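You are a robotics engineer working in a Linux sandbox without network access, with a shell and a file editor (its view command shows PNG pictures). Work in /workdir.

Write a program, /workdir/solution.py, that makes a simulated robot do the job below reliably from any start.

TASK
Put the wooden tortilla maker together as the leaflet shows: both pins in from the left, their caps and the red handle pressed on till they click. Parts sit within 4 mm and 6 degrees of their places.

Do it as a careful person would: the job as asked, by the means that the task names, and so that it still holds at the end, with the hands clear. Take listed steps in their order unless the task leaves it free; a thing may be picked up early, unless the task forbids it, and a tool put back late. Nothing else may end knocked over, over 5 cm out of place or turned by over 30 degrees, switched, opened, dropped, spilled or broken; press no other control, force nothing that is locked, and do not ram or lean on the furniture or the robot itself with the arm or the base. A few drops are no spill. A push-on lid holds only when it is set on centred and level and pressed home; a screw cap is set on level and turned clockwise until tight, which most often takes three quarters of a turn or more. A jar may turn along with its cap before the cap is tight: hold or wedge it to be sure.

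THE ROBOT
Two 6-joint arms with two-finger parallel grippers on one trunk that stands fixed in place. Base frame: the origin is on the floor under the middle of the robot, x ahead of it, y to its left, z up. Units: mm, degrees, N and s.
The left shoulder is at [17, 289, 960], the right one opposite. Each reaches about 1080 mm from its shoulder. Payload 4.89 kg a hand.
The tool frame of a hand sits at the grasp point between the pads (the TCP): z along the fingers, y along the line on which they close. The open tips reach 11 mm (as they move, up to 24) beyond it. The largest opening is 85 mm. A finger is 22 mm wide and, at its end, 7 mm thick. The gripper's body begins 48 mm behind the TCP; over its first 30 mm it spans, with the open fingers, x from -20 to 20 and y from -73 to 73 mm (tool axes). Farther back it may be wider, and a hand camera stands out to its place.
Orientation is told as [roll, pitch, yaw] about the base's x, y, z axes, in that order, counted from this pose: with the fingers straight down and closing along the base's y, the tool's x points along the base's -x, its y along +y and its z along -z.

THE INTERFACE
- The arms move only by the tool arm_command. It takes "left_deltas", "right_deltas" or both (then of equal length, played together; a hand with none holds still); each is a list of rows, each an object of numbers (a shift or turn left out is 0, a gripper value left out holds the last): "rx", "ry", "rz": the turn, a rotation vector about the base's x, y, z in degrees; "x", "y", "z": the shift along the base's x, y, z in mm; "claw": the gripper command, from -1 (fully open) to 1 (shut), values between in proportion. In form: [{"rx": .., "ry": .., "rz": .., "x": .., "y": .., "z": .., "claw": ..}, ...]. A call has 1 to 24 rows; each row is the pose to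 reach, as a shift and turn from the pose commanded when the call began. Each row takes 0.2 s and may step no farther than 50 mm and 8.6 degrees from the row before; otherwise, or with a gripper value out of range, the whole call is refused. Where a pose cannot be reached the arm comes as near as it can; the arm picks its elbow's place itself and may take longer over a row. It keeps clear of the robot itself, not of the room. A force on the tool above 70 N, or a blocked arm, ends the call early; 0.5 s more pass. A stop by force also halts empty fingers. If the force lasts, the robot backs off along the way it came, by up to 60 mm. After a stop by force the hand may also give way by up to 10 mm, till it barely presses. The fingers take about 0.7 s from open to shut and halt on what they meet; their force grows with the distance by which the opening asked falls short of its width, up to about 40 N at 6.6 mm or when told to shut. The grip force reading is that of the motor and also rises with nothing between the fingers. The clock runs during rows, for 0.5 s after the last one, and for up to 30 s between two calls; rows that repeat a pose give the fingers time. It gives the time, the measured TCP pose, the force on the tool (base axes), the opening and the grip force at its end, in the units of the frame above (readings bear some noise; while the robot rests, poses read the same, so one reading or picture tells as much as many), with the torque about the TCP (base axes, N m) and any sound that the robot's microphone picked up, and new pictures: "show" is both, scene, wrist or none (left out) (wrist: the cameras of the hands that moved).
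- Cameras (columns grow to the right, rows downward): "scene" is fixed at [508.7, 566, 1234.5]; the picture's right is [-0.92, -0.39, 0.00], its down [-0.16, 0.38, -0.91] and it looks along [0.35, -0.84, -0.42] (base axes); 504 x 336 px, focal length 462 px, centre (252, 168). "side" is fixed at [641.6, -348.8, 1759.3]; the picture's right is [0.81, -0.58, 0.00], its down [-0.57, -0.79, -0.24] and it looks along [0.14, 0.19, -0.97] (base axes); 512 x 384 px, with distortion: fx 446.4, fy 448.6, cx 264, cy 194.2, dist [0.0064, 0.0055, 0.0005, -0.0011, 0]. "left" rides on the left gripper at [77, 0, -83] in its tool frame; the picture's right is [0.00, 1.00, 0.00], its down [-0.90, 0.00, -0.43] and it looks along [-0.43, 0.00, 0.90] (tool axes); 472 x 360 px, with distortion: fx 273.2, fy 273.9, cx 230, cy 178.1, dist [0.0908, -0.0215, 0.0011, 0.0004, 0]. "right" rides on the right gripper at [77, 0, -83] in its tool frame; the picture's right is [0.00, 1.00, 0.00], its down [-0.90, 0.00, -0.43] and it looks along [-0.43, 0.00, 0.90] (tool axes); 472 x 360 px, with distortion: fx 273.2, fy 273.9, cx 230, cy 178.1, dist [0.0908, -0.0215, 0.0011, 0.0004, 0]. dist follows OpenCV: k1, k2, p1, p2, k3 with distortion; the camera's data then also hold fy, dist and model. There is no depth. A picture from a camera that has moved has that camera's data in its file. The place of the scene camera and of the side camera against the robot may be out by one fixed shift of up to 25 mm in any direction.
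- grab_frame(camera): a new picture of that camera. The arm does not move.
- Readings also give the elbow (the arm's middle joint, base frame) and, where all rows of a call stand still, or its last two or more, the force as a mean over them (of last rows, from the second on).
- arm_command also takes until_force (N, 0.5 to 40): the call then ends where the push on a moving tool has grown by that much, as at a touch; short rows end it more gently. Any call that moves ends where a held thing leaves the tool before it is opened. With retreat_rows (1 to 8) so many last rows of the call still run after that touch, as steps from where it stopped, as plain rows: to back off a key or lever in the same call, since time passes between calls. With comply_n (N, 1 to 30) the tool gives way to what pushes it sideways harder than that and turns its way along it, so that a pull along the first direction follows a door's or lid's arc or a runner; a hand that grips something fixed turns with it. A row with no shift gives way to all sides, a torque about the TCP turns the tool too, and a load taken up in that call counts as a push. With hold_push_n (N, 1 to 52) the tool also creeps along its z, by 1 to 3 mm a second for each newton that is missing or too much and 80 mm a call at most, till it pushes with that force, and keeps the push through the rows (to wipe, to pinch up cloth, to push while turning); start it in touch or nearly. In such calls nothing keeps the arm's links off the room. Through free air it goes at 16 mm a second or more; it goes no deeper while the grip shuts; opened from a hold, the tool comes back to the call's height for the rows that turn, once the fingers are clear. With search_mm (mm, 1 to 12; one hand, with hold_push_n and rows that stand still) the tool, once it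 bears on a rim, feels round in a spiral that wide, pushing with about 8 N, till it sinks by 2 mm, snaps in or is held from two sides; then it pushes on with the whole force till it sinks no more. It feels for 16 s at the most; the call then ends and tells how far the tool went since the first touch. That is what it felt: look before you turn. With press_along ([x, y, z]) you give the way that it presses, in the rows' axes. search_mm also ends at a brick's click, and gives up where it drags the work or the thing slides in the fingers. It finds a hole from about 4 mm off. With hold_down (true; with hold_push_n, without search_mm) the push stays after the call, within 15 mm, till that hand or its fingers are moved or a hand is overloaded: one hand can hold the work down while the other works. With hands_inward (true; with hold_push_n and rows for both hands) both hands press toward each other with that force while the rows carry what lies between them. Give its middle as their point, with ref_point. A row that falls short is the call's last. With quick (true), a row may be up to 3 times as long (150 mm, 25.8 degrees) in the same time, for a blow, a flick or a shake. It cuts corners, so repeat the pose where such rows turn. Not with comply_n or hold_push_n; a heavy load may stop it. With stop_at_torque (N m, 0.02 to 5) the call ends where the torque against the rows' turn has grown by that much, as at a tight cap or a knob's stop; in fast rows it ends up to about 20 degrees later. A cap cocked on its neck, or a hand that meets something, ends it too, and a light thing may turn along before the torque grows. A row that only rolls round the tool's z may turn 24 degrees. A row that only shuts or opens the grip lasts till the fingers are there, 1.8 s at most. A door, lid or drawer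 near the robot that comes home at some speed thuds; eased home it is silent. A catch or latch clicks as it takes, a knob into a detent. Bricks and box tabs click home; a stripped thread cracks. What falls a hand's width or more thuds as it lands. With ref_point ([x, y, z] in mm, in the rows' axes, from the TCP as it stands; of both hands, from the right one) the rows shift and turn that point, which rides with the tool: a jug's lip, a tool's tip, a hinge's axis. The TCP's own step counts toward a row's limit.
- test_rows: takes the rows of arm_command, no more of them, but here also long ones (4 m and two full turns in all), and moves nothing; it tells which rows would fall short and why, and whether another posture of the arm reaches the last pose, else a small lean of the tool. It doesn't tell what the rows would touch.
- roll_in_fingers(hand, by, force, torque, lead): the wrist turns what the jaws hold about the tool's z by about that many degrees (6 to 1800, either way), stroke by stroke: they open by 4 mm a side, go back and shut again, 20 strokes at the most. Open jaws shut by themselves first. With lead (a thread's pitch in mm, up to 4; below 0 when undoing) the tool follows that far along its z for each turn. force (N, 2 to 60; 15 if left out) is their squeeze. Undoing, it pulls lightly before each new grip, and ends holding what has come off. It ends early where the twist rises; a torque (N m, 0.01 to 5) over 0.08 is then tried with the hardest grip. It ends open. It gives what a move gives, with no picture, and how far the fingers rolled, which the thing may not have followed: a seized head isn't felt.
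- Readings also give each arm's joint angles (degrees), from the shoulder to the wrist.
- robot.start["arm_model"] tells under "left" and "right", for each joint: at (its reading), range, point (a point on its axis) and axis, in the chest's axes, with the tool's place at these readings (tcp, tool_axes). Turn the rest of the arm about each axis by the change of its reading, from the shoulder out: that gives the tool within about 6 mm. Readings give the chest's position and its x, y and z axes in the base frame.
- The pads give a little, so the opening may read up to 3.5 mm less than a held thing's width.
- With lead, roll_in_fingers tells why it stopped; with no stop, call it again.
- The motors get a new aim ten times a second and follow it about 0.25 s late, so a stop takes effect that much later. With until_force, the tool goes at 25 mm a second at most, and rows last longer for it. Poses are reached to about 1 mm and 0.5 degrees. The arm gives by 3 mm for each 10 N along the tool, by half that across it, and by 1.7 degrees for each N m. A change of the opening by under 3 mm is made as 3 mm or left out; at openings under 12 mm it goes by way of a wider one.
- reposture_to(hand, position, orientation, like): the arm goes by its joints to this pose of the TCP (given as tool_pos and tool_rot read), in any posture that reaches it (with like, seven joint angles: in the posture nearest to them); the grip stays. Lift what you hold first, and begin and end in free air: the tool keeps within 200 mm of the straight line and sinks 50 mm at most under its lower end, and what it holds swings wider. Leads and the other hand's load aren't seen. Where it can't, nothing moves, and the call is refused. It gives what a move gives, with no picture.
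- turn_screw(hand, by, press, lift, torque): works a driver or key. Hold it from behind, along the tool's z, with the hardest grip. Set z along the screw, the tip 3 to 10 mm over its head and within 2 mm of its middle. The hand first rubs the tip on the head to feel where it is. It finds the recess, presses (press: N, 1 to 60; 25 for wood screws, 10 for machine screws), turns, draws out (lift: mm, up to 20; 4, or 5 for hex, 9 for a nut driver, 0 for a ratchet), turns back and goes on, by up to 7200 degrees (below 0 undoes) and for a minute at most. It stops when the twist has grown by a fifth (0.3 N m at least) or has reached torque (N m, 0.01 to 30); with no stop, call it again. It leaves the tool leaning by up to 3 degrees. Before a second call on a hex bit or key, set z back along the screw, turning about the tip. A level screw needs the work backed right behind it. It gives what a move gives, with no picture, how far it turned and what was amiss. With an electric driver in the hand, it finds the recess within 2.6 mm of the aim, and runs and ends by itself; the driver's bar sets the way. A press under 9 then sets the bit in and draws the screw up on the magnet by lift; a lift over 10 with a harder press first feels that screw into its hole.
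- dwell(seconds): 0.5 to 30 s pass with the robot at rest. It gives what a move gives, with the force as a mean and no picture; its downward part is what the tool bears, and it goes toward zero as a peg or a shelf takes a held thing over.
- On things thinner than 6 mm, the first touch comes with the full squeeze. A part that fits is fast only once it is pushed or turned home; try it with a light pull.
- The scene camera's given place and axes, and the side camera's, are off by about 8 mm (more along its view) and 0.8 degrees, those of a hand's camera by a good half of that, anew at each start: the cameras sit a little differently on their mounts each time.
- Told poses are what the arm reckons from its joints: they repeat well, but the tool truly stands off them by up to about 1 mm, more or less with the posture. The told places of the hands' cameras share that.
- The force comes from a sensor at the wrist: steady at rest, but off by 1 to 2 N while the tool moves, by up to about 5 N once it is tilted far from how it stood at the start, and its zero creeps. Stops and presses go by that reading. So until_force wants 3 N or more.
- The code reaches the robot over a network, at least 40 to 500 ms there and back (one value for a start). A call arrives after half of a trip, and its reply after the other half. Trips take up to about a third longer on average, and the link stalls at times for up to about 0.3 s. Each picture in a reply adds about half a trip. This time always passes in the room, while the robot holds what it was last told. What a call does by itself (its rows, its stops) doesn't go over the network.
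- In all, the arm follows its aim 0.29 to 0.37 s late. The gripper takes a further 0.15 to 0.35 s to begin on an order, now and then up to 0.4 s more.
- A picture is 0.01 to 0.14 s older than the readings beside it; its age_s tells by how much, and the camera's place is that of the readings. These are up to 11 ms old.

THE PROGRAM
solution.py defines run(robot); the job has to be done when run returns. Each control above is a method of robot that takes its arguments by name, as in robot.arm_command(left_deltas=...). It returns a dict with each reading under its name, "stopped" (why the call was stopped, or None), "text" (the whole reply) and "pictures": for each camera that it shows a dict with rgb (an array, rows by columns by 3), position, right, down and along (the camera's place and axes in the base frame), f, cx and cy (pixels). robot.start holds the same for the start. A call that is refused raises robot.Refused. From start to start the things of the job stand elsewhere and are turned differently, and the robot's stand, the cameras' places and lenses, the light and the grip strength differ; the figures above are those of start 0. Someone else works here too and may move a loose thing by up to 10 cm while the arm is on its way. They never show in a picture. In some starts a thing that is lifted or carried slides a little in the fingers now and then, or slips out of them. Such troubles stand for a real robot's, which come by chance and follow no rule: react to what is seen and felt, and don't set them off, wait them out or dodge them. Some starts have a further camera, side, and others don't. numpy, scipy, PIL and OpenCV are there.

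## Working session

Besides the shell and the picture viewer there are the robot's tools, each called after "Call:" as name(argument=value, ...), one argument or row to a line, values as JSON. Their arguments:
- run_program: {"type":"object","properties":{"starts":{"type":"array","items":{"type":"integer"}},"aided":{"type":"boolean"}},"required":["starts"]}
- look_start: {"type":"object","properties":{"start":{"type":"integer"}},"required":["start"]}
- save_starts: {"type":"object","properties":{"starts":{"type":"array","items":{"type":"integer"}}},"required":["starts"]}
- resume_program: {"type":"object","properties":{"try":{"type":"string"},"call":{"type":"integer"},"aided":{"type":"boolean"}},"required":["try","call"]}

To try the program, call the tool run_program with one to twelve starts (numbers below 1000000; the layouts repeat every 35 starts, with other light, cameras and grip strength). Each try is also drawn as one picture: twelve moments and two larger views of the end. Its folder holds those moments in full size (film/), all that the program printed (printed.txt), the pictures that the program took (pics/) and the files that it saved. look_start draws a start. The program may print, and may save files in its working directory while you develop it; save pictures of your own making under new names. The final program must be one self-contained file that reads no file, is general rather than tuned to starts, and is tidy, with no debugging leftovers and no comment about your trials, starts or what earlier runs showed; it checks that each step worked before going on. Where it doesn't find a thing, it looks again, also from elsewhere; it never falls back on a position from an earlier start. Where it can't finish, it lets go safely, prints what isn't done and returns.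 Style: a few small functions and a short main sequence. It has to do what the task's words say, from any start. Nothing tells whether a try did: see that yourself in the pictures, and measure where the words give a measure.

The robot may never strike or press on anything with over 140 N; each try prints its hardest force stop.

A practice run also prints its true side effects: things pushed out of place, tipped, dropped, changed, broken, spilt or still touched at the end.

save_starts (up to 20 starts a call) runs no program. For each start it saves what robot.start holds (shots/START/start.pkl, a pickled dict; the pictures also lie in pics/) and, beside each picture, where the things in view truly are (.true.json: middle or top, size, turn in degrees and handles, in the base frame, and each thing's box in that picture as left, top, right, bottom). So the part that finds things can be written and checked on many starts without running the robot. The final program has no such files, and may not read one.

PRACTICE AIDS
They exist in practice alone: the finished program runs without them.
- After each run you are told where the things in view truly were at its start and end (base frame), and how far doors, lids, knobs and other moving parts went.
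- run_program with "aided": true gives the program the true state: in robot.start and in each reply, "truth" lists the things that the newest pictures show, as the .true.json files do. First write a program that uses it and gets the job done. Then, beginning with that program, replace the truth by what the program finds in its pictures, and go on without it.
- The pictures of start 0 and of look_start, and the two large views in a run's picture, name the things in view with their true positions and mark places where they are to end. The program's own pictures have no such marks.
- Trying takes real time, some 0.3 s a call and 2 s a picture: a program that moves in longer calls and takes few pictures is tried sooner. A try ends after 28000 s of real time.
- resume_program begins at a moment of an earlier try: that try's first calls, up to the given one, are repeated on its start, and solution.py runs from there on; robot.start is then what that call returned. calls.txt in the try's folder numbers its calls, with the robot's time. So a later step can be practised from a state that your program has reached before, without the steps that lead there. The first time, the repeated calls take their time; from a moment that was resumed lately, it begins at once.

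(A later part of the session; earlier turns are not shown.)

```bash
cd /workdir && cat src/50_find.py src/60_plan.py
```

```text
# ---------------------------------------------------------------- finding parts on the table

CELL = 2.5
FOUND = 0.14
SEARCH_LIMIT = (1150, 240)
LEAFLET_WIDTH = 430.0
LYING = {
    "bottom board": pose(), "top board": pose(), "block": pose(), "lever": pose(z=12), "cap": pose(z=9), "handle": pose(z=14),
    "long pin": pose(z=8.8, pitch=1.6), "short pin": pose(z=8.8, pitch=3.7),
    "tipped lever": pose(z=12), "tipped block": pose(), "tipped cap": pose(z=8.5),
}
SEARCH = {
    "bottom board": ((0, 180), 20), "top board": ((0, 90, 180, 270), 24), "block": ((0,), 7), "lever": ((0, 180), 10),
    "cap": ((0, 45, 90, 135), 7), "handle": ((0, 180), 7), "long pin": ((0,), 14), "short pin": ((0,), 14),
}


def lying(kind, x, y, yaw):
    return pose(x, y, TABLE, yaw=yaw) @ LYING[kind]


def silhouette(shape, to_cells, size):
    mask = np.zeros(size, np.uint8)
    for prism in shape.prisms:
        cv2.fillConvexPoly(mask, cv2.convexHull(np.int32(np.round(to_cells(prism.corners)[:, 1::-1] * 16))), 1, shift=4)
    return mask


def grown(mask, mm):
    return cv2.distanceTransform(np.uint8(mask == 0), cv2.DIST_L2, 5) <= mm / CELL


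def mean_over(image, mask):
    return cv2.filter2D(np.float32(image), -1, np.float32(mask / mask.sum()), borderType=cv2.BORDER_REPLICATE)


class TopView:
    """Pictures laid onto the table's plane, as maps of what each cell looks like."""

    def __init__(self, views, low, high, bodies=()):
        self.low = np.array(low, float)
        xy = np.stack(np.meshgrid(*(np.arange(a, b, CELL) for a, b in zip(low, high)), indexing="ij"), -1)
        self.xy, self.size = xy, xy.shape[:2]
        points = np.insert(xy, 2, TABLE + 9, axis=2)
        layers = np.array([self.layer(view, points, bodies) for view in views])
        count = np.isfinite(layers[..., 0]).sum(0)
        ranked = np.sort(layers, axis=0)
        middle = [np.take_along_axis(ranked, np.maximum(k, 0)[None, ..., None], 0)[0] for k in ((count - 1) // 2, count // 2)]
        self.seen = count > 0
        self.red_green, self.green_blue, self.light, self.darkness, self.detail = np.moveaxis(np.nan_to_num(np.mean(middle, axis=0)), -1, 0)

    @staticmethod
    def layer(view, points, bodies):
        uv, shown = view.project(points), view.shows(points.reshape(-1, 3), bodies).reshape(points.shape[:2])
        log = np.log(view.rgb + 10)
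        grey = log.mean(2)
        around = cv2.morphologyEx(cv2.GaussianBlur(grey, (0, 0), 1.5), cv2.MORPH_CLOSE, np.ones((41, 41), np.uint8))
        detail = abs(cv2.GaussianBlur(grey, (0, 0), 0.8) - cv2.GaussianBlur(grey, (0, 0), 2.5))
        maps = log[..., 0] - log[..., 1], log[..., 1] - log[..., 2], grey, around - grey, cv2.GaussianBlur(detail, (0, 0), 1.2)
        layer = np.dstack([view.sample(uv, cv2.GaussianBlur(m, (0, 0), 0.8)) for m in maps])
        plain = shown & (abs(layer[..., 0] + layer[..., 1]) < 0.4)
        if plain.any():
            layer -= np.median(layer[plain], axis=0)
        return np.where(shown[..., None], layer, np.nan)

    def cells(self, points):
        return (points[..., :2] - self.low) / CELL

    def covered(self, bodies):
        mask = np.zeros(self.size, bool)
        for b in bodies:
            mask |= silhouette(b.shape, lambda p: self.cells(apply(b.world(), p)), self.size) > 0
        return mask

    def likeness(self, kind):
        def ramp(value, start, end):
            return np.clip((value - start) / (end - start), 0, 1)
        warm, red = self.red_green + self.green_blue, self.red_green - self.green_blue
        if kind == "handle":
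            return ramp(red, 0.2, 0.6)
        if kind == "block":
            return ramp(self.red_green, 0.05, 0.2) * ramp(red, -0.02, 0.08)
        if kind == "cap":
            return ramp(self.darkness, 0.15, 0.6) * ramp(self.red_green, 0.25, 0.1)
        if kind in PIN_LENGTH:
            return ramp(self.detail, 0.004, 0.04) * ramp(warm, 0.35, 0.2)
        return ramp(warm, 0.12, 0.4) * ramp(red, 0.4, 0.2)

    def guesses(self, kind, taken, count):
        """The poses at which a part's outline best matches the map, away from the bodies already taken."""
        shape, free = SHAPES[kind], ~grown(self.covered(taken), 6) & self.seen & (self.xy < SEARCH_LIMIT).all(2)
        likeness = self.likeness(kind)
        half = int((shape.radius + 16) / CELL)
        yaws, scores = np.arange(0, 180, 45 if kind == "cap" else 4), []
        for yaw in yaws:
            inside = silhouette(shape, lambda p: apply(pose(yaw=yaw), p - shape.middle) / CELL + half, (2 * half + 1,) * 2)
            around = grown(inside, 14) & ~grown(inside, 4)
            scores.append(mean_over(likeness * free, inside) - mean_over(likeness * np.where(free, 1, 0.5), around))
        score, yaw = np.max(scores, axis=0) * free, yaws[np.argmax(scores, axis=0)]
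        peaks = np.argwhere((score == ndimage.maximum_filter(score, max(7, half // 2))) & (score > 0.2))
        peaks = sorted(map(tuple, peaks), key=lambda cell: -score[cell])[:count]
        return [(score[cell], self.xy[cell], yaw[cell]) for cell in peaks]

    def table_edge(self, before):
        """Where the table begins: the strongest line across the map that lies before the given x."""
        lines = self.likeness("long pin").mean(1) * (self.xy[:, 0, 0] < before)
        rise = np.gradient(ndimage.gaussian_filter1d(np.median(self.light, axis=1), 1.5))
        return self.xy[np.argmax(lines * (0.02 + abs(rise)) * self.seen.mean(1) ** 4), 0, 0]

    def leaflet(self, beyond, boards):
        """The leaflet's stand, from the bright line of its lower edge."""
        rise = np.clip(np.gradient(ndimage.gaussian_filter(self.light, 1), axis=0), -0.05, 0.05)
        rise = np.float32(rise * self.likeness("long pin") * ~grown(self.covered(boards), 15))
        best = -np.inf, None
        for yaw in range(-20, 21):
            end = np.round(apply(pose(yaw=yaw), [0, LEAFLET_WIDTH / 2 / CELL, 0])[1::-1]).astype(int)
            line = cv2.line(np.zeros((201, 201), np.float32), 100 - end, 100 + end, 1)
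            score = cv2.filter2D(rise, -1, line, borderType=cv2.BORDER_CONSTANT) * (self.xy[..., 0] > beyond)
            if score.max() > best[0]:
                best = score.max(), pose(*self.xy.reshape(-1, 2)[score.argmax()], TABLE, yaw=yaw)
        half = LEAFLET_WIDTH / 2 + 30
        return Body("leaflet", best[1], shape=Shape([Prism(1, -half, half, [(-10, 0), (130, 290), (300, 290), (300, 0)])], spacing=15))

    def clutter(self, known):
        """Large things on the table that are no part of the kit."""
        busy = np.max([self.likeness(kind) for kind in ("lever", "block", "long pin")], axis=0) > 0.6
        busy = ndimage.binary_fill_holes(busy & ~grown(self.covered(known), 20))
        labels, count = ndimage.label(grown(~grown(~busy, 13), 10))
        blobs = [np.float32(self.xy[labels == i + 1]) for i in range(count)]
        outlines = [cv2.approxPolyDP(cv2.convexHull(b), 3, True)[:, 0] for b in blobs if len(b) * CELL ** 2 > 11000]
        return [Body("clutter", pose(z=TABLE), shape=Shape([Prism(2, 0, 65, outline)], spacing=10)) for outline in outlines]


def settle(views, body, others, span):
    """Fits a part that lies on the table by its edges; returns how well it matches."""
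    turn = min(25.0, np.degrees(span / body.shape.radius))
    errors = [view.error.copy() for view in views]
    for share in () if body.kind in PIN_LENGTH else (1, 0.5):
        align(views, body, FLAT * [span, span, 0, 0, 0, turn] * share, others)
    fit(views, {body: FLAT * [3, 3, 0, 0, 0, turn]}, others)
    quality = match(views, body, others)
    for view, error in zip(views, errors):
        view.error = error
    body.T = lying(body.kind, *body.T[:2, 3], heading(body.T))
    return quality


def settle_around(views, body, others, span):
    """The same, begun anew from all sides for as long as the match is poor and that makes it better."""
    best = settle(views, body, others, span), body.T
    for x, y in [(-14, 0), (14, 0), (0, -14), (0, 14)] * 2:
        if best[0] < 0.5:
            body.T = best[1] @ pose(x, y)
            best = max(best, (settle(views, body, others, 10), body.T), key=lambda found: found[0])
    body.T = best[1]
    return best[0]


def settle_any_way(views, body, others, turns=(0,)):
    """The same, both upright and tipped over; keeps the way in which outline and holes match best."""
    (x, y), yaw, found = body.T[:2, 3], heading(body.T), []
    for kind, turn in [(body.name, turn) for turn in turns] + [("tipped " + body.name, 0)] * (body.name in UPRIGHT):
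        body.becomes(kind, lying(kind, x, y, yaw + turn))
        quality = settle(views, body, others, 4)
        found.append((quality + match(views, body, others, rims_only=True) / 2 + 0.04 * (kind == body.name), quality, kind, body.T))
    log("  ways", *[f"{k}:{a:.2f}/{b:.2f}" for a, b, k, T in found])  #DBG
    _, quality, kind, T = max(found, key=lambda entry: entry[0])
    body.becomes(kind, T)
    return quality


def settle_pin(views, body, others, span):
    """The same for a pin that is too far away to show its outline."""
    for reach, turns in ((span, (0, 180)), (4, (0,))):
        quality = trace_pin(views, body, others, reach, turns) ** 2
        body.T = lying(body.kind, *body.T[:2, 3], heading(body.T))
    return quality


def find(body, views, top, others):
    """Sets a part's pose to its best supported place on the table; returns how well that is supported."""
    found, (turns, span), is_pin = [(0.0, 0.0, body.T)], SEARCH[body.kind], body.kind in PIN_LENGTH

    def rank(likeness, quality):
        vlog("   ", body.kind, round(likeness, 2), round(quality, 2), body.T[:2, 3].round(), round(heading(body.T)))  #DBG
        found.append((likeness * quality, likeness, body.T))
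        found.sort(key=lambda entry: -entry[0])

    for likeness, (x, y), yaw in top.guesses(body.kind, [b for b in others if body not in (b, b.on) and not b.hand], 4):
        for turn in turns if 0.8 * likeness > found[0][0] else ():
            body.T = lying(body.kind, *apply(pose(x, y, yaw=yaw + turn), -body.shape.middle)[:2], yaw + turn)
            rank(likeness, (settle_pin if is_pin else settle)(views, body, others, span))
    for _, likeness, body.T in found[:4]:
        if not is_pin and found[0][0] < 0.5 * likeness:
            rank(likeness, settle_around(views, body, others, 5))
    body.T = found[0][2]
    return found[0][0]


class Scene:
    """The parts of the kit and what else stands on the table."""

    AREA = (540, -720), (1220, 300)

    def __init__(self):
        self.parts = [Body(kind, None) for kind in ("bottom board", "top board", "lever", "handle", "block", "cap", "cap", "long pin", "short pin")]
        self.base = self.parts[0]
        self.fixtures, self.edge = [], None

    @property
    def bodies(self):
        return [part for part in self.parts if part.T is not None] + self.fixtures

    def group(self, part):
        return [part] + [other for other in self.parts if other.on is part]

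    def map_room(self, views):
        """Calibrates the cameras on the fingers and the boards, and finds the table's edge and what is in the way."""
        fit(views, {}, reaches=(22, 16, 12, 8, 5, 3, 2), calibrate=True)
        top, boards = TopView(views, *self.AREA), []
        for board in self.parts[:2]:
            if find(board, views, top, boards) < FOUND:
                return False
            boards.append(board)
        fit(views, {board: FLAT * 5 for board in boards}, boards, (4, 3, 2, 2), calibrate=True)
        self.edge = top.table_edge(self.base.T[0, 3] - 110)
        self.fixtures = [Body("floor", pose(self.edge, 0, TABLE), shape=Shape([box(-400, 6, -1000, 600, -60, -50)], spacing=50)),
                         top.leaflet(self.base.T[0, 3] + 60, boards)]
        self.fixtures += top.clutter(boards + self.fixtures)
        return True

    def find_on_table(self, part, views, top):
        """Sets the pose of a part, or takes it away if the part is missed. What was left half mounted stays so unless it shows elsewhere."""
        was, part.on = (part.T, part.on), None
        part.becomes(part.name, part.T)
        merit = find(part, views, top, self.bodies)
        log("found", part.kind, round(merit, 2), truth_error(part))  #DBG
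        if merit < (0.4 if was[1] else FOUND):
            part.T, part.on = was if was[1] or part is self.base else (None, None)
        elif part.name in UPRIGHT:
            settle_any_way(views, part, self.bodies)
        return merit >= FOUND

    def find_all(self, views):
        """Looks for the bottom board and for every part that is not yet home; tells whether all are found."""
        wanted = sorted((part for part in self.parts if not part.home), key=lambda part: bool(part.on))
        for part in wanted[1:]:
            part.T = part.T if part.on else None
        for thin in (False, True):
            top = TopView(views, *self.AREA, self.bodies if thin else ())
            for part in wanted:
                if (part.kind in PIN_LENGTH) == thin and not self.find_on_table(part, views, top) and part is self.base:
                    return False
        return all(part.T is not None for part in wanted)

    def gap(self, shape, T, ignore=()):
        """How far a shape at a pose stays from what stands on the table."""
        standing = [b for b in self.bodies if not b.hand and b not in ignore]
        return min([gap_between(shape, T, b.shape, b.world()) for b in standing], default=FAR)

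    def has_room(self, part, T, margin):
        return apply(T, part.shape.corners)[:, 0].min() > self.edge + 2 * margin and self.gap(part.shape, T, self.group(part)) > margin


# ---------------------------------------------------------------- choosing grips and ways

DOWELS = (80, 0, 28)
NO_LIFT = 300

# For each kind of part: the point between the pads, the jaws' turn, the width, the room under that point, a cost.
GRIP_POINTS = {
    "bottom board": [((FORK_X, 0, 68), 0, 64, 16, 0), ((FORK_X, 25, 70), 90, 32, 10, 60), ((FORK_X, -25, 70), 90, 32, 10, 60)],
    "top board": [((125, y, 28), 90, 16, 7.5, cost) for y, cost in ((0, 0), (20, 25), (-20, 25), (48, NO_LIFT), (-48, NO_LIFT))]
    + [(DOWELS, 0, 68, 7.5, 15), ((-4, 0, 12), 0, 60, 8, NO_LIFT)],
    "block": [((0, y, 13), 90, 28, 9, abs(y) ** 2 / 20) for y in (0, 20, -20, 38, -38)],
    "lever": [((x, 0, 0), 0, 24, 8, abs(x + 75) / 3) for x in (-75, -100, -50, -130, -160)] + [((-5, 0, 0), 0, 24, 8, NO_LIFT), ((-204, 0, 0), 0, 14, 8, NO_LIFT)],
    "long pin": [((x, 0, 0), 0, 8, room, abs(105 - x) / 2 + 9 * (4.5 - room)) for x in (105, 85, 60, 25, 150) for room in (4.5, 2.8)],
    "short pin": [((x, 0, 0), 0, 8, room, x - 15 + 5 * (6 - room)) for x in (15, 20, 32) for room in (6, 3)],
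    "cap": [((-4.5, 0, 0), 0, 18, room, 5 * (7.5 - room)) for room in (7.5, 4.5)] + [((0, 0, 0), 90, 17, 7.5, 60)],
    "handle": [((x, 0, 0), 0, 28, 11, abs(x + 10)) for x in (-10, -22, 5, 18)] + [((0, 0, 0), 90, 62, 11, 60)],
    "tipped block": [((0, y, 14), 90, 23, 9, abs(y)) for y in (20, -20, 38, -38)],
    "tipped lever": [((x, 0, 0), 0, 24, 8, abs(x + 95) / 2) for x in (-55, -135, -165, -30)],
    "tipped cap": [((0, 0, 0), 0, 18, 7.5, 0)],
}
BEST_TILT = {"cap": 10, "handle": 20}
ROUND = ("long pin", "short pin", "cap", "handle")
HOVER = 65.0
SHARED = np.array([740.0, 20.0])
BONE_RADII = np.repeat([65, 70, 80, 75, 50], 5)

Grip = collections.namedtuple("Grip", "T width cost")
Plan = collections.namedtuple("Plan", "arm grip opening taken put")


class Trouble(Exception):
    """A step did not go as planned."""


@functools.lru_cache(None)
def grips(kind):
    """The hand's poses on a part, the best first. Leaning pads take the short dowels with their lowest corner."""
    found = []
    for (point, jaws, width, room, cost), flip, tilt in itertools.product(GRIP_POINTS[kind], (0, 180), range(-40, 41, 10)):
        sine = np.sin(np.radians(tilt))
        bite = (room - 11 * abs(sine)) / np.cos(np.radians(tilt))
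        T = pose(12 * sine * (point == DOWELS)) @ pose(*point, 0, -tilt, jaws) @ pose(yaw=flip) @ DOWN @ pose(z=bite - fingertip(width))
        found.append(Grip(T, width, cost + abs(tilt - BEST_TILT.get(kind, 0)) ** 1.5 / 4 + (flip / 6 if kind in ROUND else 0)))
    return sorted(found, key=lambda grip: grip.cost)


@functools.lru_cache(None)
def symmetries(kind):
    """The turns under which a part stays the same, the smallest first."""
    if kind in ROUND:
        return [pose(roll=roll) for roll in sorted(range(-35, 36, 7), key=abs)]
    return [pose(yaw=yaw) for yaw in range(0, 360, {"block": 180, "tipped cap": 45}.get(kind, 360))]


@functools.lru_cache(None)
def hand(width):
    tip, half = fingertip(width), width / 2
    return Shape(gripper(width).prisms + [box(-11, 11, s * half, s * (half + 7), tip - 37, tip) for s in (1, -1)], spacing=12)


def height_of(shape, T):
    return apply(T, shape.corners)[:, 2].min() - TABLE


def hand_fits(scene, T, width, margin, ignore=()):
    shape = hand(round(width))
    return height_of(shape, T) > min(margin, 0.7) and scene.gap(shape, T, ignore) > margin


def hands_apart(arm, T, width, other, U, other_width, margin):
    a, b, hand_a, hand_b = arm.bones(T), other.bones(U), hand(round(width)), hand(round(other_width))
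    gaps = [norm(a[:, None] - b) - BONE_RADII[:, None] - BONE_RADII]
    gaps += [shape.clearance(apply(inverse(V), bones[:20])) - 65 for shape, V, bones in ((hand_a, T, b), (hand_b, U, a))]
    return min(gap.min() for gap in gaps) > margin and gap_between(hand_a, T, hand_b, U) > margin


def way_to_take(scene, arm, part, T, grip):
    """The turn and the opening with which the hand gets at a part that lies at T, if any. Closing jaws may swivel a light, long part."""
    turns = [(turn, 0) for turn in symmetries(part.kind)[:7]]
    if part.name in (*PIN_LENGTH, "lever", "block") and not part.on:
        centre = pose(*apply(grip.T, (0, 0, 20)))
        turns += [(centre @ pose(yaw=yaw) @ inverse(centre), abs(yaw) * (0.42 + grip.width / 100)) for yaw in (20, -20, 40, -40)]
    for turn, wider in turns:
        tool = T @ turn @ grip.T
        if min(arm.slack(tool), arm.slack(shifted(tool, 30 * UP))) > 5 and (not wider or scene.has_room(part, T @ turn, 2)):
            for room, margin in ((22, 5), (14, 3), (8, 1.5)):
                opening = min(85, grip.width + room + wider)
                if all(hand_fits(scene, tool @ pose(z=-back), opening, margin, [part]) for back in (0, 20, HOVER)):
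                    return turn, opening
    return None


def way_to_put(scene, arm, part, stops, grip, margin=1):
    """The turn with which the hand can lead a part through the stops and let go at the last, if any."""
    for turn in symmetries(part.kind):
        tools = [T @ turn @ grip.T for T in stops]
        if all(arm.slack(tool) > 6 * margin for tool in tools) and all(hand_fits(scene, tool, min(85, grip.width + 10), 2 * margin - 1, scene.group(part)) for tool in tools):
            return turn
    return None


def holds(part, arms, limit=NO_LIFT):
    return [(grip, arm) for grip in grips(part.kind) if grip.cost < limit for arm in arms]


def plan_transfer(scene, options, part, T, stops):
    """The best of these grips and arms to bring a part that lies at T through the stops, if any."""
    best, least = None, np.inf
    for grip, arm in options:
        if grip.cost >= least:
            break
        put = way_to_put(scene, arm, part, stops, grip)
        take = None if put is None else way_to_take(scene, arm, part, T, grip)
        if take:
            slack = min(arm.slack(T @ take[0] @ grip.T), arm.slack(stops[-1] @ put @ grip.T))
            cost = grip.cost + 1.5 * norm(turn_between(pose(), take[0])) + 10 * abs(put[1, 2]) + abs(grip.width + 22 - take[1]) + 400 / (slack + 15)
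            if cost < least:
                best, least = Plan(arm, grip, take[1], take[0], put), cost
    return best


def free_spots(scene, part, near, yaws):
    """Poses in which a part can lie clear of the rest, the roomy ones and the nearest to a point first."""
    points = sorted(itertools.product(range(660, 1000, 25), range(-600, 200, 25)), key=lambda xy: norm(xy - near[:2]))
    for margin, (x, y), yaw in itertools.product((18, 9), points, yaws):
        T = lying(part.kind, *apply(pose(x, y, yaw=yaw), -part.shape.middle)[:2], yaw)
        if all(scene.has_room(part, shifted(T, rise * UP), margin) for rise in (0, 30)):
            yield T


def plan_stopover(scene, arms, last_arms, part, stops):
    """Where to lay a part down so that a second grip can bring it through the stops, and how to get it there, if any."""
    T = part.world()
    first = [(grip, arm) for grip, arm in holds(part, arms) if way_to_take(scene, arm, part, T, grip)]
    second = [(grip, arm) for grip, arm in holds(part, last_arms) if way_to_put(scene, arm, part, stops, grip) is not None]
    turn = wrap(heading(stops[-1]) - heading(T))
    for spot in free_spots(scene, part, SHARED, heading(T) + np.array([turn, turn / 2, turn / 2 + 180, 0])) if first and second else ():
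        if all(any(way_to_take(scene, arm, part, shifted(spot, (8, y, 0)), grip) for grip, arm in second) for y in (8, -8)):
            plan = plan_transfer(scene, first, part, T, [shifted(spot, 30 * UP), spot])
            if plan:
                return plan, spot
    return None


def meeting_pose(scene, giver, taker, part, grip, other_grip):
    """A pose of a part in the air at which both hands can hold it with these grips, if any."""
    bisector = unit(grip[:3, 2] + other_grip[:3, 2])
    level = twist(np.r_[0, 0, 0, unit(np.cross(UP, bisector)) * np.degrees(np.arccos(-bisector[2]))]) @ pose(*-part.shape.middle)
    for y, yaw in itertools.product((0, -80), range(0, 360, 30)):
        M = pose(SHARED[0], y, TABLE + 130, yaw=yaw) @ level
        pairs = [(M @ grip @ pose(z=-a), M @ other_grip @ pose(z=-b)) for a, b in ((0, 0), (0, HOVER), (50, 0))]
        if all(min(giver.slack(A), taker.slack(B)) > 15 and hands_apart(giver, A, 40, taker, B, 60, 12) for A, B in pairs):
            if all(hand_fits(scene, T, 60, 12) for T in pairs[0]) and scene.gap(part.shape, M, [part]) > 12:
                return M
    return None


def plan_handover(scene, arms, part):
    """How one hand takes a tipped part and where the other takes it over by its other pair of faces, if they can."""
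    for grip, giver in holds(part, arms):
        take, taker = way_to_take(scene, giver, part, part.T, grip), arms[giver is arms[0]]
        for second, U in itertools.product(grips(part.name)[:40], UPRIGHT[part.name]) if take else ():
            if gap_between(hand(40), grip.T, hand(60), U @ second.T) > 12:
                M = meeting_pose(scene, giver, taker, part, grip.T, U @ second.T)
                if M is not None:
                    return Plan(giver, grip, take[1], take[0], pose()), M, U, second
    raise Trouble(f"there is no way to turn the {part.name} upright")


def plan_tipping(scene, arms, cap):
    """A leaning grip on a cap that stands on its end, and the quarter turn after which the hand leans the other way."""
    for (grip, arm), U in itertools.product(holds(cap, arms), UPRIGHT["cap"]):
        tool = lying("cap", 0, 0, 0) @ inverse(U) @ grip.T
        take = tool[2, 2] < -0.6 and height_of(hand(30), tool) > -2 and way_to_take(scene, arm, cap, cap.T, grip)
        if take:
            return Plan(arm, grip, take[1], take[0], pose()), U
    raise Trouble("there is no way to lay the cap on its side")


def plan_drag(scene, arms, part, goal):
    """A grip on a part and the poses through which it slides to a goal, if any. Shuffling it lengthwise eases the twist on the grip."""
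    start, turn = np.r_[part.T[:2, 3], heading(part.T)], wrap(heading(goal) - heading(part.T))
    margin = min(5, scene.gap(part.shape, part.T, scene.group(part)) - 1)
    for shuffle, angle, share in itertools.product((1.2, 0.6), [turn] + [turn - 360 * np.sign(turn)] * int(abs(turn) > 90), (1, 0, 0.5)):
        shift = np.r_[goal[:2, 3] - start[:2], 0]
        corners = start + np.array([0 * shift, share * shift, share * shift + (0, 0, angle), shift + (0, 0, angle)])
        stops = [lying(part.kind, *v) for a, b in zip(corners, corners[1:]) for v in np.linspace(a, b, int(np.ceil(norm((b - a) / (10, 10, 5)))) + 1)[1:]]
        sideways = [abs(apply(inverse(A) @ B, (HINGE_X, 0, 0))[1]) for A, B in zip(stops, stops[1:] + [goal])]
        path = [T @ pose(shuffle * way * (-1) ** i) for i, (T, way) in enumerate(zip(stops, sideways))]
        plan = path and all(scene.has_room(part, T, margin) for T in path) and plan_transfer(scene, holds(part, arms, np.inf), part, part.T, path[::-3])
        if plan:
            return plan, [T @ plan.put for T in path]
    return None


def ways_to_push(scene, arm, contacts, width, reserve, ignore=()):
    """The hand's poses, in the frame of a contact, in which the fingers' sides push along that frame's x."""
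    options = itertools.product((3, 15, 25, 35), range(-35, 36, 7), (0, 180))
    for tilt, roll, flip in sorted(options, key=lambda o: 2 * abs(o[0] - 15) + abs(o[1]) + o[2]):
        tool = pose(-5.3, roll=roll) @ pose(pitch=-tilt) @ DOWN @ pose(6.5, 0, 4.5 - fingertip(width), yaw=flip)
        if all(arm.slack(T @ tool) > reserve for T in contacts) and hand_fits(scene, contacts[0] @ tool, width, 2, ignore):
            yield tool


def suits(scene, arms, T, pin, reserve):
    """Whether both hands can work on a pin while the bottom board is at T."""
    (left, right), group, length = arms, scene.group(scene.base) + [pin], PIN_LENGTH[pin.kind]
    head, far_side = T @ SEATS[pin.kind] @ pose(-HEAD), T @ far_side_of(SEATS[pin.kind])
    ways = (ways_to_push(scene, left, [head @ pose(30 - length), head @ pose(25)], 0, reserve, group),
            ways_to_push(scene, right, [far_side @ pose(-35), far_side @ pose(25)], 28, reserve, group))
    return abs(heading(T)) < 30 and all(next(way, None) is not None for way in ways) and scene.gap(pin.shape, head @ pose(-8 - length), group) > 2
```

```bash
cd /workdir && cat src/70_job.py src/90_main.py src/95_debug.py; cat lg.sh res.sh build.sh
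```

```text
# ---------------------------------------------------------------- the robot at work

REST = {"left": pose(540, 330, 1050) @ DOWN, "right": pose(540, -540, 1050) @ DOWN}
SURVEY = {
    "right": [(790, -150, 1000, 0, 30), (640, -330, 1030, -12, 0), (860, -330, 990, 5, -30), (860, -520, 990, 0, 25), (640, -560, 1030, -12, -20)],
    "left": [(620, -110, 1030, -12, -25), (790, 10, 1000, -5, -40), (660, 100, 1030, -8, 20)],
}


class Job:
    """Both arms, their cameras and the scene."""

    def __init__(self, robot):
        self.robot, self.readings, self.sounds, self.scene = robot, dict(robot.start), set(), Scene()
        self.left, self.right = self.arms = [Arm(robot, side, self.readings, self.sounds) for side in ("left", "right")]
        self.mounts = {arm.side: np.zeros(6) for arm in self.arms}

    def other(self, arm):
        return self.right if arm is self.left else self.left

    def load(self, arm):
        return next((part for part in self.scene.parts if part.hand == arm.side), None)

    def heard_click(self):
        return any(word in sound for sound in self.sounds for word in ("snap", "click"))

    def look(self, *arms):
        reply = arms[0].command([{"x": 0.0}] * 2, show="wrist", **{arm.side + "_deltas": [{"x": 0.0}] * 2 for arm in arms[1:]})
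        tools, widths = {arm.side: arm.T for arm in self.arms}, {arm.side: max(arm.width, 0) for arm in self.arms}
        views = [View(reply["pictures"][arm.side], arm.side, self.mounts[arm.side], tools, widths) for arm in arms]
        for arm in arms:
            arm.trim(0.4)
        return views

    def is_free(self, arm, T, margin):
        """Whether the hand and its load would be clear of everything at a pose."""
        other, load = self.other(arm), self.load(arm)
        if load and (height_of(load.shape, T @ load.T) < margin or self.scene.gap(load.shape, T @ load.T) < margin):
            return False
        return hand_fits(self.scene, T, arm.width, margin) and hands_apart(arm, T, arm.width, other, other.T, other.width, margin / 2)

    def routes(self, arm, goal):
        """Ways to a pose: straight, then over ever higher arches, which also swing away from the other arm."""
        start, away = arm.aimed, unit((arm.base - self.other(arm).base) * [0, 1, 0])
        if not self.load(arm):
            yield arm.line(start, goal, 30, 8)
        for swing, rise in itertools.product((0, 120), (0, 25, 60, 110, 160)):
            level = min(max(start[2, 3], goal[2, 3]) + rise, TABLE + 320)
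            over = [shifted(T, (level - T[2, 3]) * UP) for T in (start, goal)]
            corners = [start, over[0], *(shifted(T, swing * away) for T in over if swing), over[1], goal]
            path = [T for A, B in zip(corners, corners[1:]) for T in arm.line(A, B, 30, 8)]
            yield [arm.within_reach(T) for T in path[:-1]] + [goal]

    def travel(self, arm, goal):
        for margin, path in ((margin, path) for margin in (12, 2) for path in self.routes(arm, goal)):
            steps = [T for A, B in zip([arm.T] + path, path) for T in arm.line(A, B, 12, 4)]
            near_end = [min(norm(T[:3, 3] - end[:3, 3]) for end in (arm.T, goal)) for T in steps]
            if all(self.is_free(arm, T, margin * min(1, d / 48) - 1) for T, d in zip(steps, near_end) if d > 1):
                if not arm.follow(path):
                    raise Trouble(f"the {arm.side} arm was stopped on its way")
                return
        raise Trouble(f"the {arm.side} arm has no free way")

    def rest(self, *arms):
        for arm in arms:
            if norm(arm.T[:3, 3] - REST[arm.side][:3, 3]) > 20:
                self.travel(arm, REST[arm.side])

    def overview(self, shift=(0, 0, 0)):
        """Pictures of the whole table."""
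        views = []
        for arm in (self.right, self.left):
            self.rest(self.other(arm))
            for x, y, z, pitch, yaw in SURVEY[arm.side]:
                self.travel(arm, shifted(pose(x, y, z, 0, pitch, yaw) @ DOWN, shift))
                if arm.width < 80:
                    arm.open_to(85)
                views += self.look(arm)
        return views

    def survey(self):
        """Finds all the parts; what is missed is looked for again from other places."""
        for shift in ((0, 0, 0), (-40, 50, -40), (-20, -50, -60)):
            views = self.overview(shift)
            found = (self.scene.fixtures or self.scene.map_room(views)) and self.scene.find_all(views)
            snap(self, views, "survey")  #DBG
            if found:
                return
        raise Trouble("not all parts are to be seen")

    def vantage(self, arm, point, yaw, spread, tilt, least, avoid=()):
        """A pose from which the hand's camera sees a point, looking about along the yaw and at about that tilt."""
        other = self.other(arm)
        options = itertools.product(np.linspace(-spread, spread, 9), (40, 30, 20, 10), (0, 35, 70, 120, 180), (0, 50, -50, 90, -90))
        for turn, lean, back, aside in sorted(options, key=lambda o: abs(o[0]) + 1.5 * abs(o[1] - tilt) + o[2] / 2 + abs(o[3]) / 4):
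            T = pose(*point, 0, -lean, yaw + turn) @ DOWN @ pose(0, aside, -least - back)
            if arm.slack(T) < 3 or not all(hands_apart(arm, T, 85, other, U, other.width + 10, 20) for U in (other.T, *avoid)):
                continue
            eye = apply(T, CAMERA)
            screens = [(hand(round(other.width)), other.T)] + [(b.shape, b.world()) for b in self.scene.bodies if not b.hand]
            target = point + 22 * unit(eye - point)
            if hand_fits(self.scene, T, 85, 20) and not any(s.hides(apply(inverse(U), [target]), apply(inverse(U), eye))[0] for s, U in screens):
                log("vantage", arm.side, turn, lean, back, aside)  #DBG
                return T
        return None

    def watch(self, arm, *args, **options):
        """Takes the hand to a vantage, with the fingers out of the picture's middle; tells whether there is one."""
        T = self.vantage(arm, *args, **options)
        if T is not None:
            self.travel(arm, T)
            if arm.width < 80:
                arm.open_to(85)
        return T is not None


def attempt(job, step, *parts):
    """Does a step; after trouble it finds out how things stand and tries again."""
    for tries in range(8):
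        try:
            if tries:
                recover(job)
            return step(job, *parts)
        except (Trouble, job.robot.Refused) as trouble:
            log("TROUBLE", trouble, STATE["calls"])  #DBG
            checkpoint(job, f"t{STATE['calls']}")  #DBG
            reason = trouble
    raise Trouble(reason)


def stand_clear(job):
    """Lays down what the hands hold and takes them away from the work."""
    for action in (hands_off, free_hands, lambda job: job.rest(job.left), lambda job: job.rest(job.right)):
        try:
            action(job)
        except (Trouble, job.robot.Refused) as trouble:
            print(f"While standing clear, {trouble}.")


def leaflet(scene):
    _, top, lever, handle, block, _, _, long_pin, short_pin = scene.parts
    return [
        ("finding the parts", Job.survey),
        ("the top board", lay_in, top),
        ("the long pin", insert_pin, long_pin),
        ("the long pin's cap", cap_pin, long_pin),
        ("the block", set_block, block, top),
        ("bringing the fork within reach", bring_within_reach, short_pin),
        ("the lever", lay_in, lever),
        ("the short pin", insert_pin, short_pin),
        ("the short pin's cap", cap_pin, short_pin),
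        ("the handle", fit_handle, handle, lever),
    ]


def run(robot):
    job = Job(robot)
    job = STATE["job"] = STATE["restore"](robot) if "restore" in STATE else job  #DBG
    steps = leaflet(job.scene)
    steps = steps[STATE.get("first", 0):STATE.get("last", 99)]  #DBG
    try:
        while steps:
            checkpoint(job, str([s[0] for s in leaflet(job.scene)].index(steps[0][0])))  #DBG
            attempt(job, *steps[0][1:])
            steps.pop(0)
        print("The tortilla maker is put together.")
    except Trouble as trouble:
        print(f"Stopped because {trouble}. Not done: {', '.join(step[0] for step in steps)}.")
    stand_clear(job)


import pickle, time, os  #DBG
np.set_printoptions(precision=2, suppress=True, linewidth=200)  #DBG
STATE = {"n": 0, "job": None}  #DBG
def log(*a):  #DBG
    print(f"[{STATE['job'].readings['time_s']:.0f}]", *a, file=open("log.txt", "a"))  #DBG
    if a[0] == "TROUBLE": print(f"[{STATE['job'].readings['time_s']:.0f}]", *a[1:])  #DBG
def vlog(*a): pass  #DBG
def truth_error(p): return "" if p.T is None else (p.T[:2, 3].round(), round(heading(p.T)))  #DBG
def delta(A, B): M = inverse(A) @ B; return "(" + " ".join(f"{v:.1f}" for v in M[:3, 3]) + " | " + " ".join(f"{v:.1f}" for v in turn_between(np.eye(4), M)) + ")"  #DBG
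def sounds(job): return [l for l in job.readings["text"].split("\n") if not l.startswith(("left_", "right_", "time_s", "chest", "left joints", "right joints", "truth"))]  #DBG
def keep_views(job, views): pass  #DBG
def part_state(job): return [(p.kind, p.T, p.hand, (p.on is not None) + bool(p.home)) for p in job.scene.parts]  #DBG
def snap(job, views, label):  #DBG
    STATE["n"] += 1  #DBG
    pickle.dump(([(v.picture, v.side, v.mount, v.tools, {a.side: max(a.width, 0) for a in job.arms}, v.error) for v in views], part_state(job), job.readings.get("truth")), open(f"s{STATE['n']:03d}_{label}.pkl", "wb"))  #DBG
def checkpoint(job, label):  #DBG
    log("CHECKPOINT", label, STATE.get("calls"))  #DBG
    pickle.dump((part_state(job), job.mounts, [(b.kind, b.T, [vars(p) for p in b.shape.prisms]) for b in job.scene.fixtures], job.robot.start.get("arm_model")), open(f"cp_{label}.pkl", "wb"))  #DBG
def restore(robot, path, calls=0):  #DBG
    STATE["calls"] = calls  #DBG
    parts, mounts, fixtures, model = pickle.load(open(path, "rb"))  #DBG
    robot.start["arm_model"] = model  #DBG
    job = STATE["job"] = Job(robot); job.mounts = mounts  #DBG
    for p, (k, T, h, on) in zip(job.scene.parts, parts): p.T, p.hand, p.on, p.home = T, h, job.scene.base if on else None, on == 2  #DBG
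    for k, T, ps in fixtures:  #DBG
        prisms = [Prism.__new__(Prism) for _ in ps]  #DBG
        for p, v in zip(prisms, ps): vars(p).update(v)  #DBG
        job.scene.fixtures.append(Body(k, T, shape=Shape(prisms, spacing=15)))  #DBG
    job.scene.edge = job.scene.fixtures[0].T[0, 3]  #DBG
    for p, (k, T, h, on) in zip(job.scene.parts, parts): p.becomes(k, p.T); p.came_from = (0, 0, 0)  #DBG
    if "cp_t" in path: recover(job)  #DBG
    return job  #DBG
def note(arm, rows, options, reply):  #DBG
    STATE["calls"] = STATE.get("calls", 0) + 1  #DBG
    extra = sounds(STATE["job"])  #DBG
    if extra or reply["stopped"]: log("  !", arm.side, [e.replace("the force on the tool changed by as much as was asked; the commanded pose now lies on the row's line, as far along as the tool got", "UF") for e in extra])  #DBG
#!/bin/bash
# lg.sh RUN : digest of logs
cd /workdir
for f in runs/$1_start*/log.txt; do echo "== $(dirname $f)"; grep -E "${2:-TROUBLE|left the tool|out of reach|thud|search|CHECK|press }" $f | cut -c1-${3:-150}; done
#!/bin/bash
# res.sh run checkpoint calls first [last]   (steps: 0 survey 1 top 2 long pin 3 cap 4 block 5 drag 6 lever 7 short pin 8 cap 9 handle)
cd /workdir; ./build.sh
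printf 'STATE.update(restore=lambda robot: restore(robot, "/workdir/runs/%s/cp_%s.pkl", %s), first=%s, last=%s)\n' $1 $2 $3 $4 ${5:-99} >> solution.py
#!/bin/bash
# ./build.sh [main file] : debug build;  ./build.sh final : stripped build
cd /workdir
if [ "$1" = final ]; then cat src/[1-8]*.py src/90_main.py | grep -v '#DBG$' > solution.py
else cat src/[1-8]*.py ${1:-src/90_main.py} src/95_debug.py > solution.py; fi
python3 -c "import ast;ast.parse(open('/workdir/solution.py').read())" && wc -l solution.py
```

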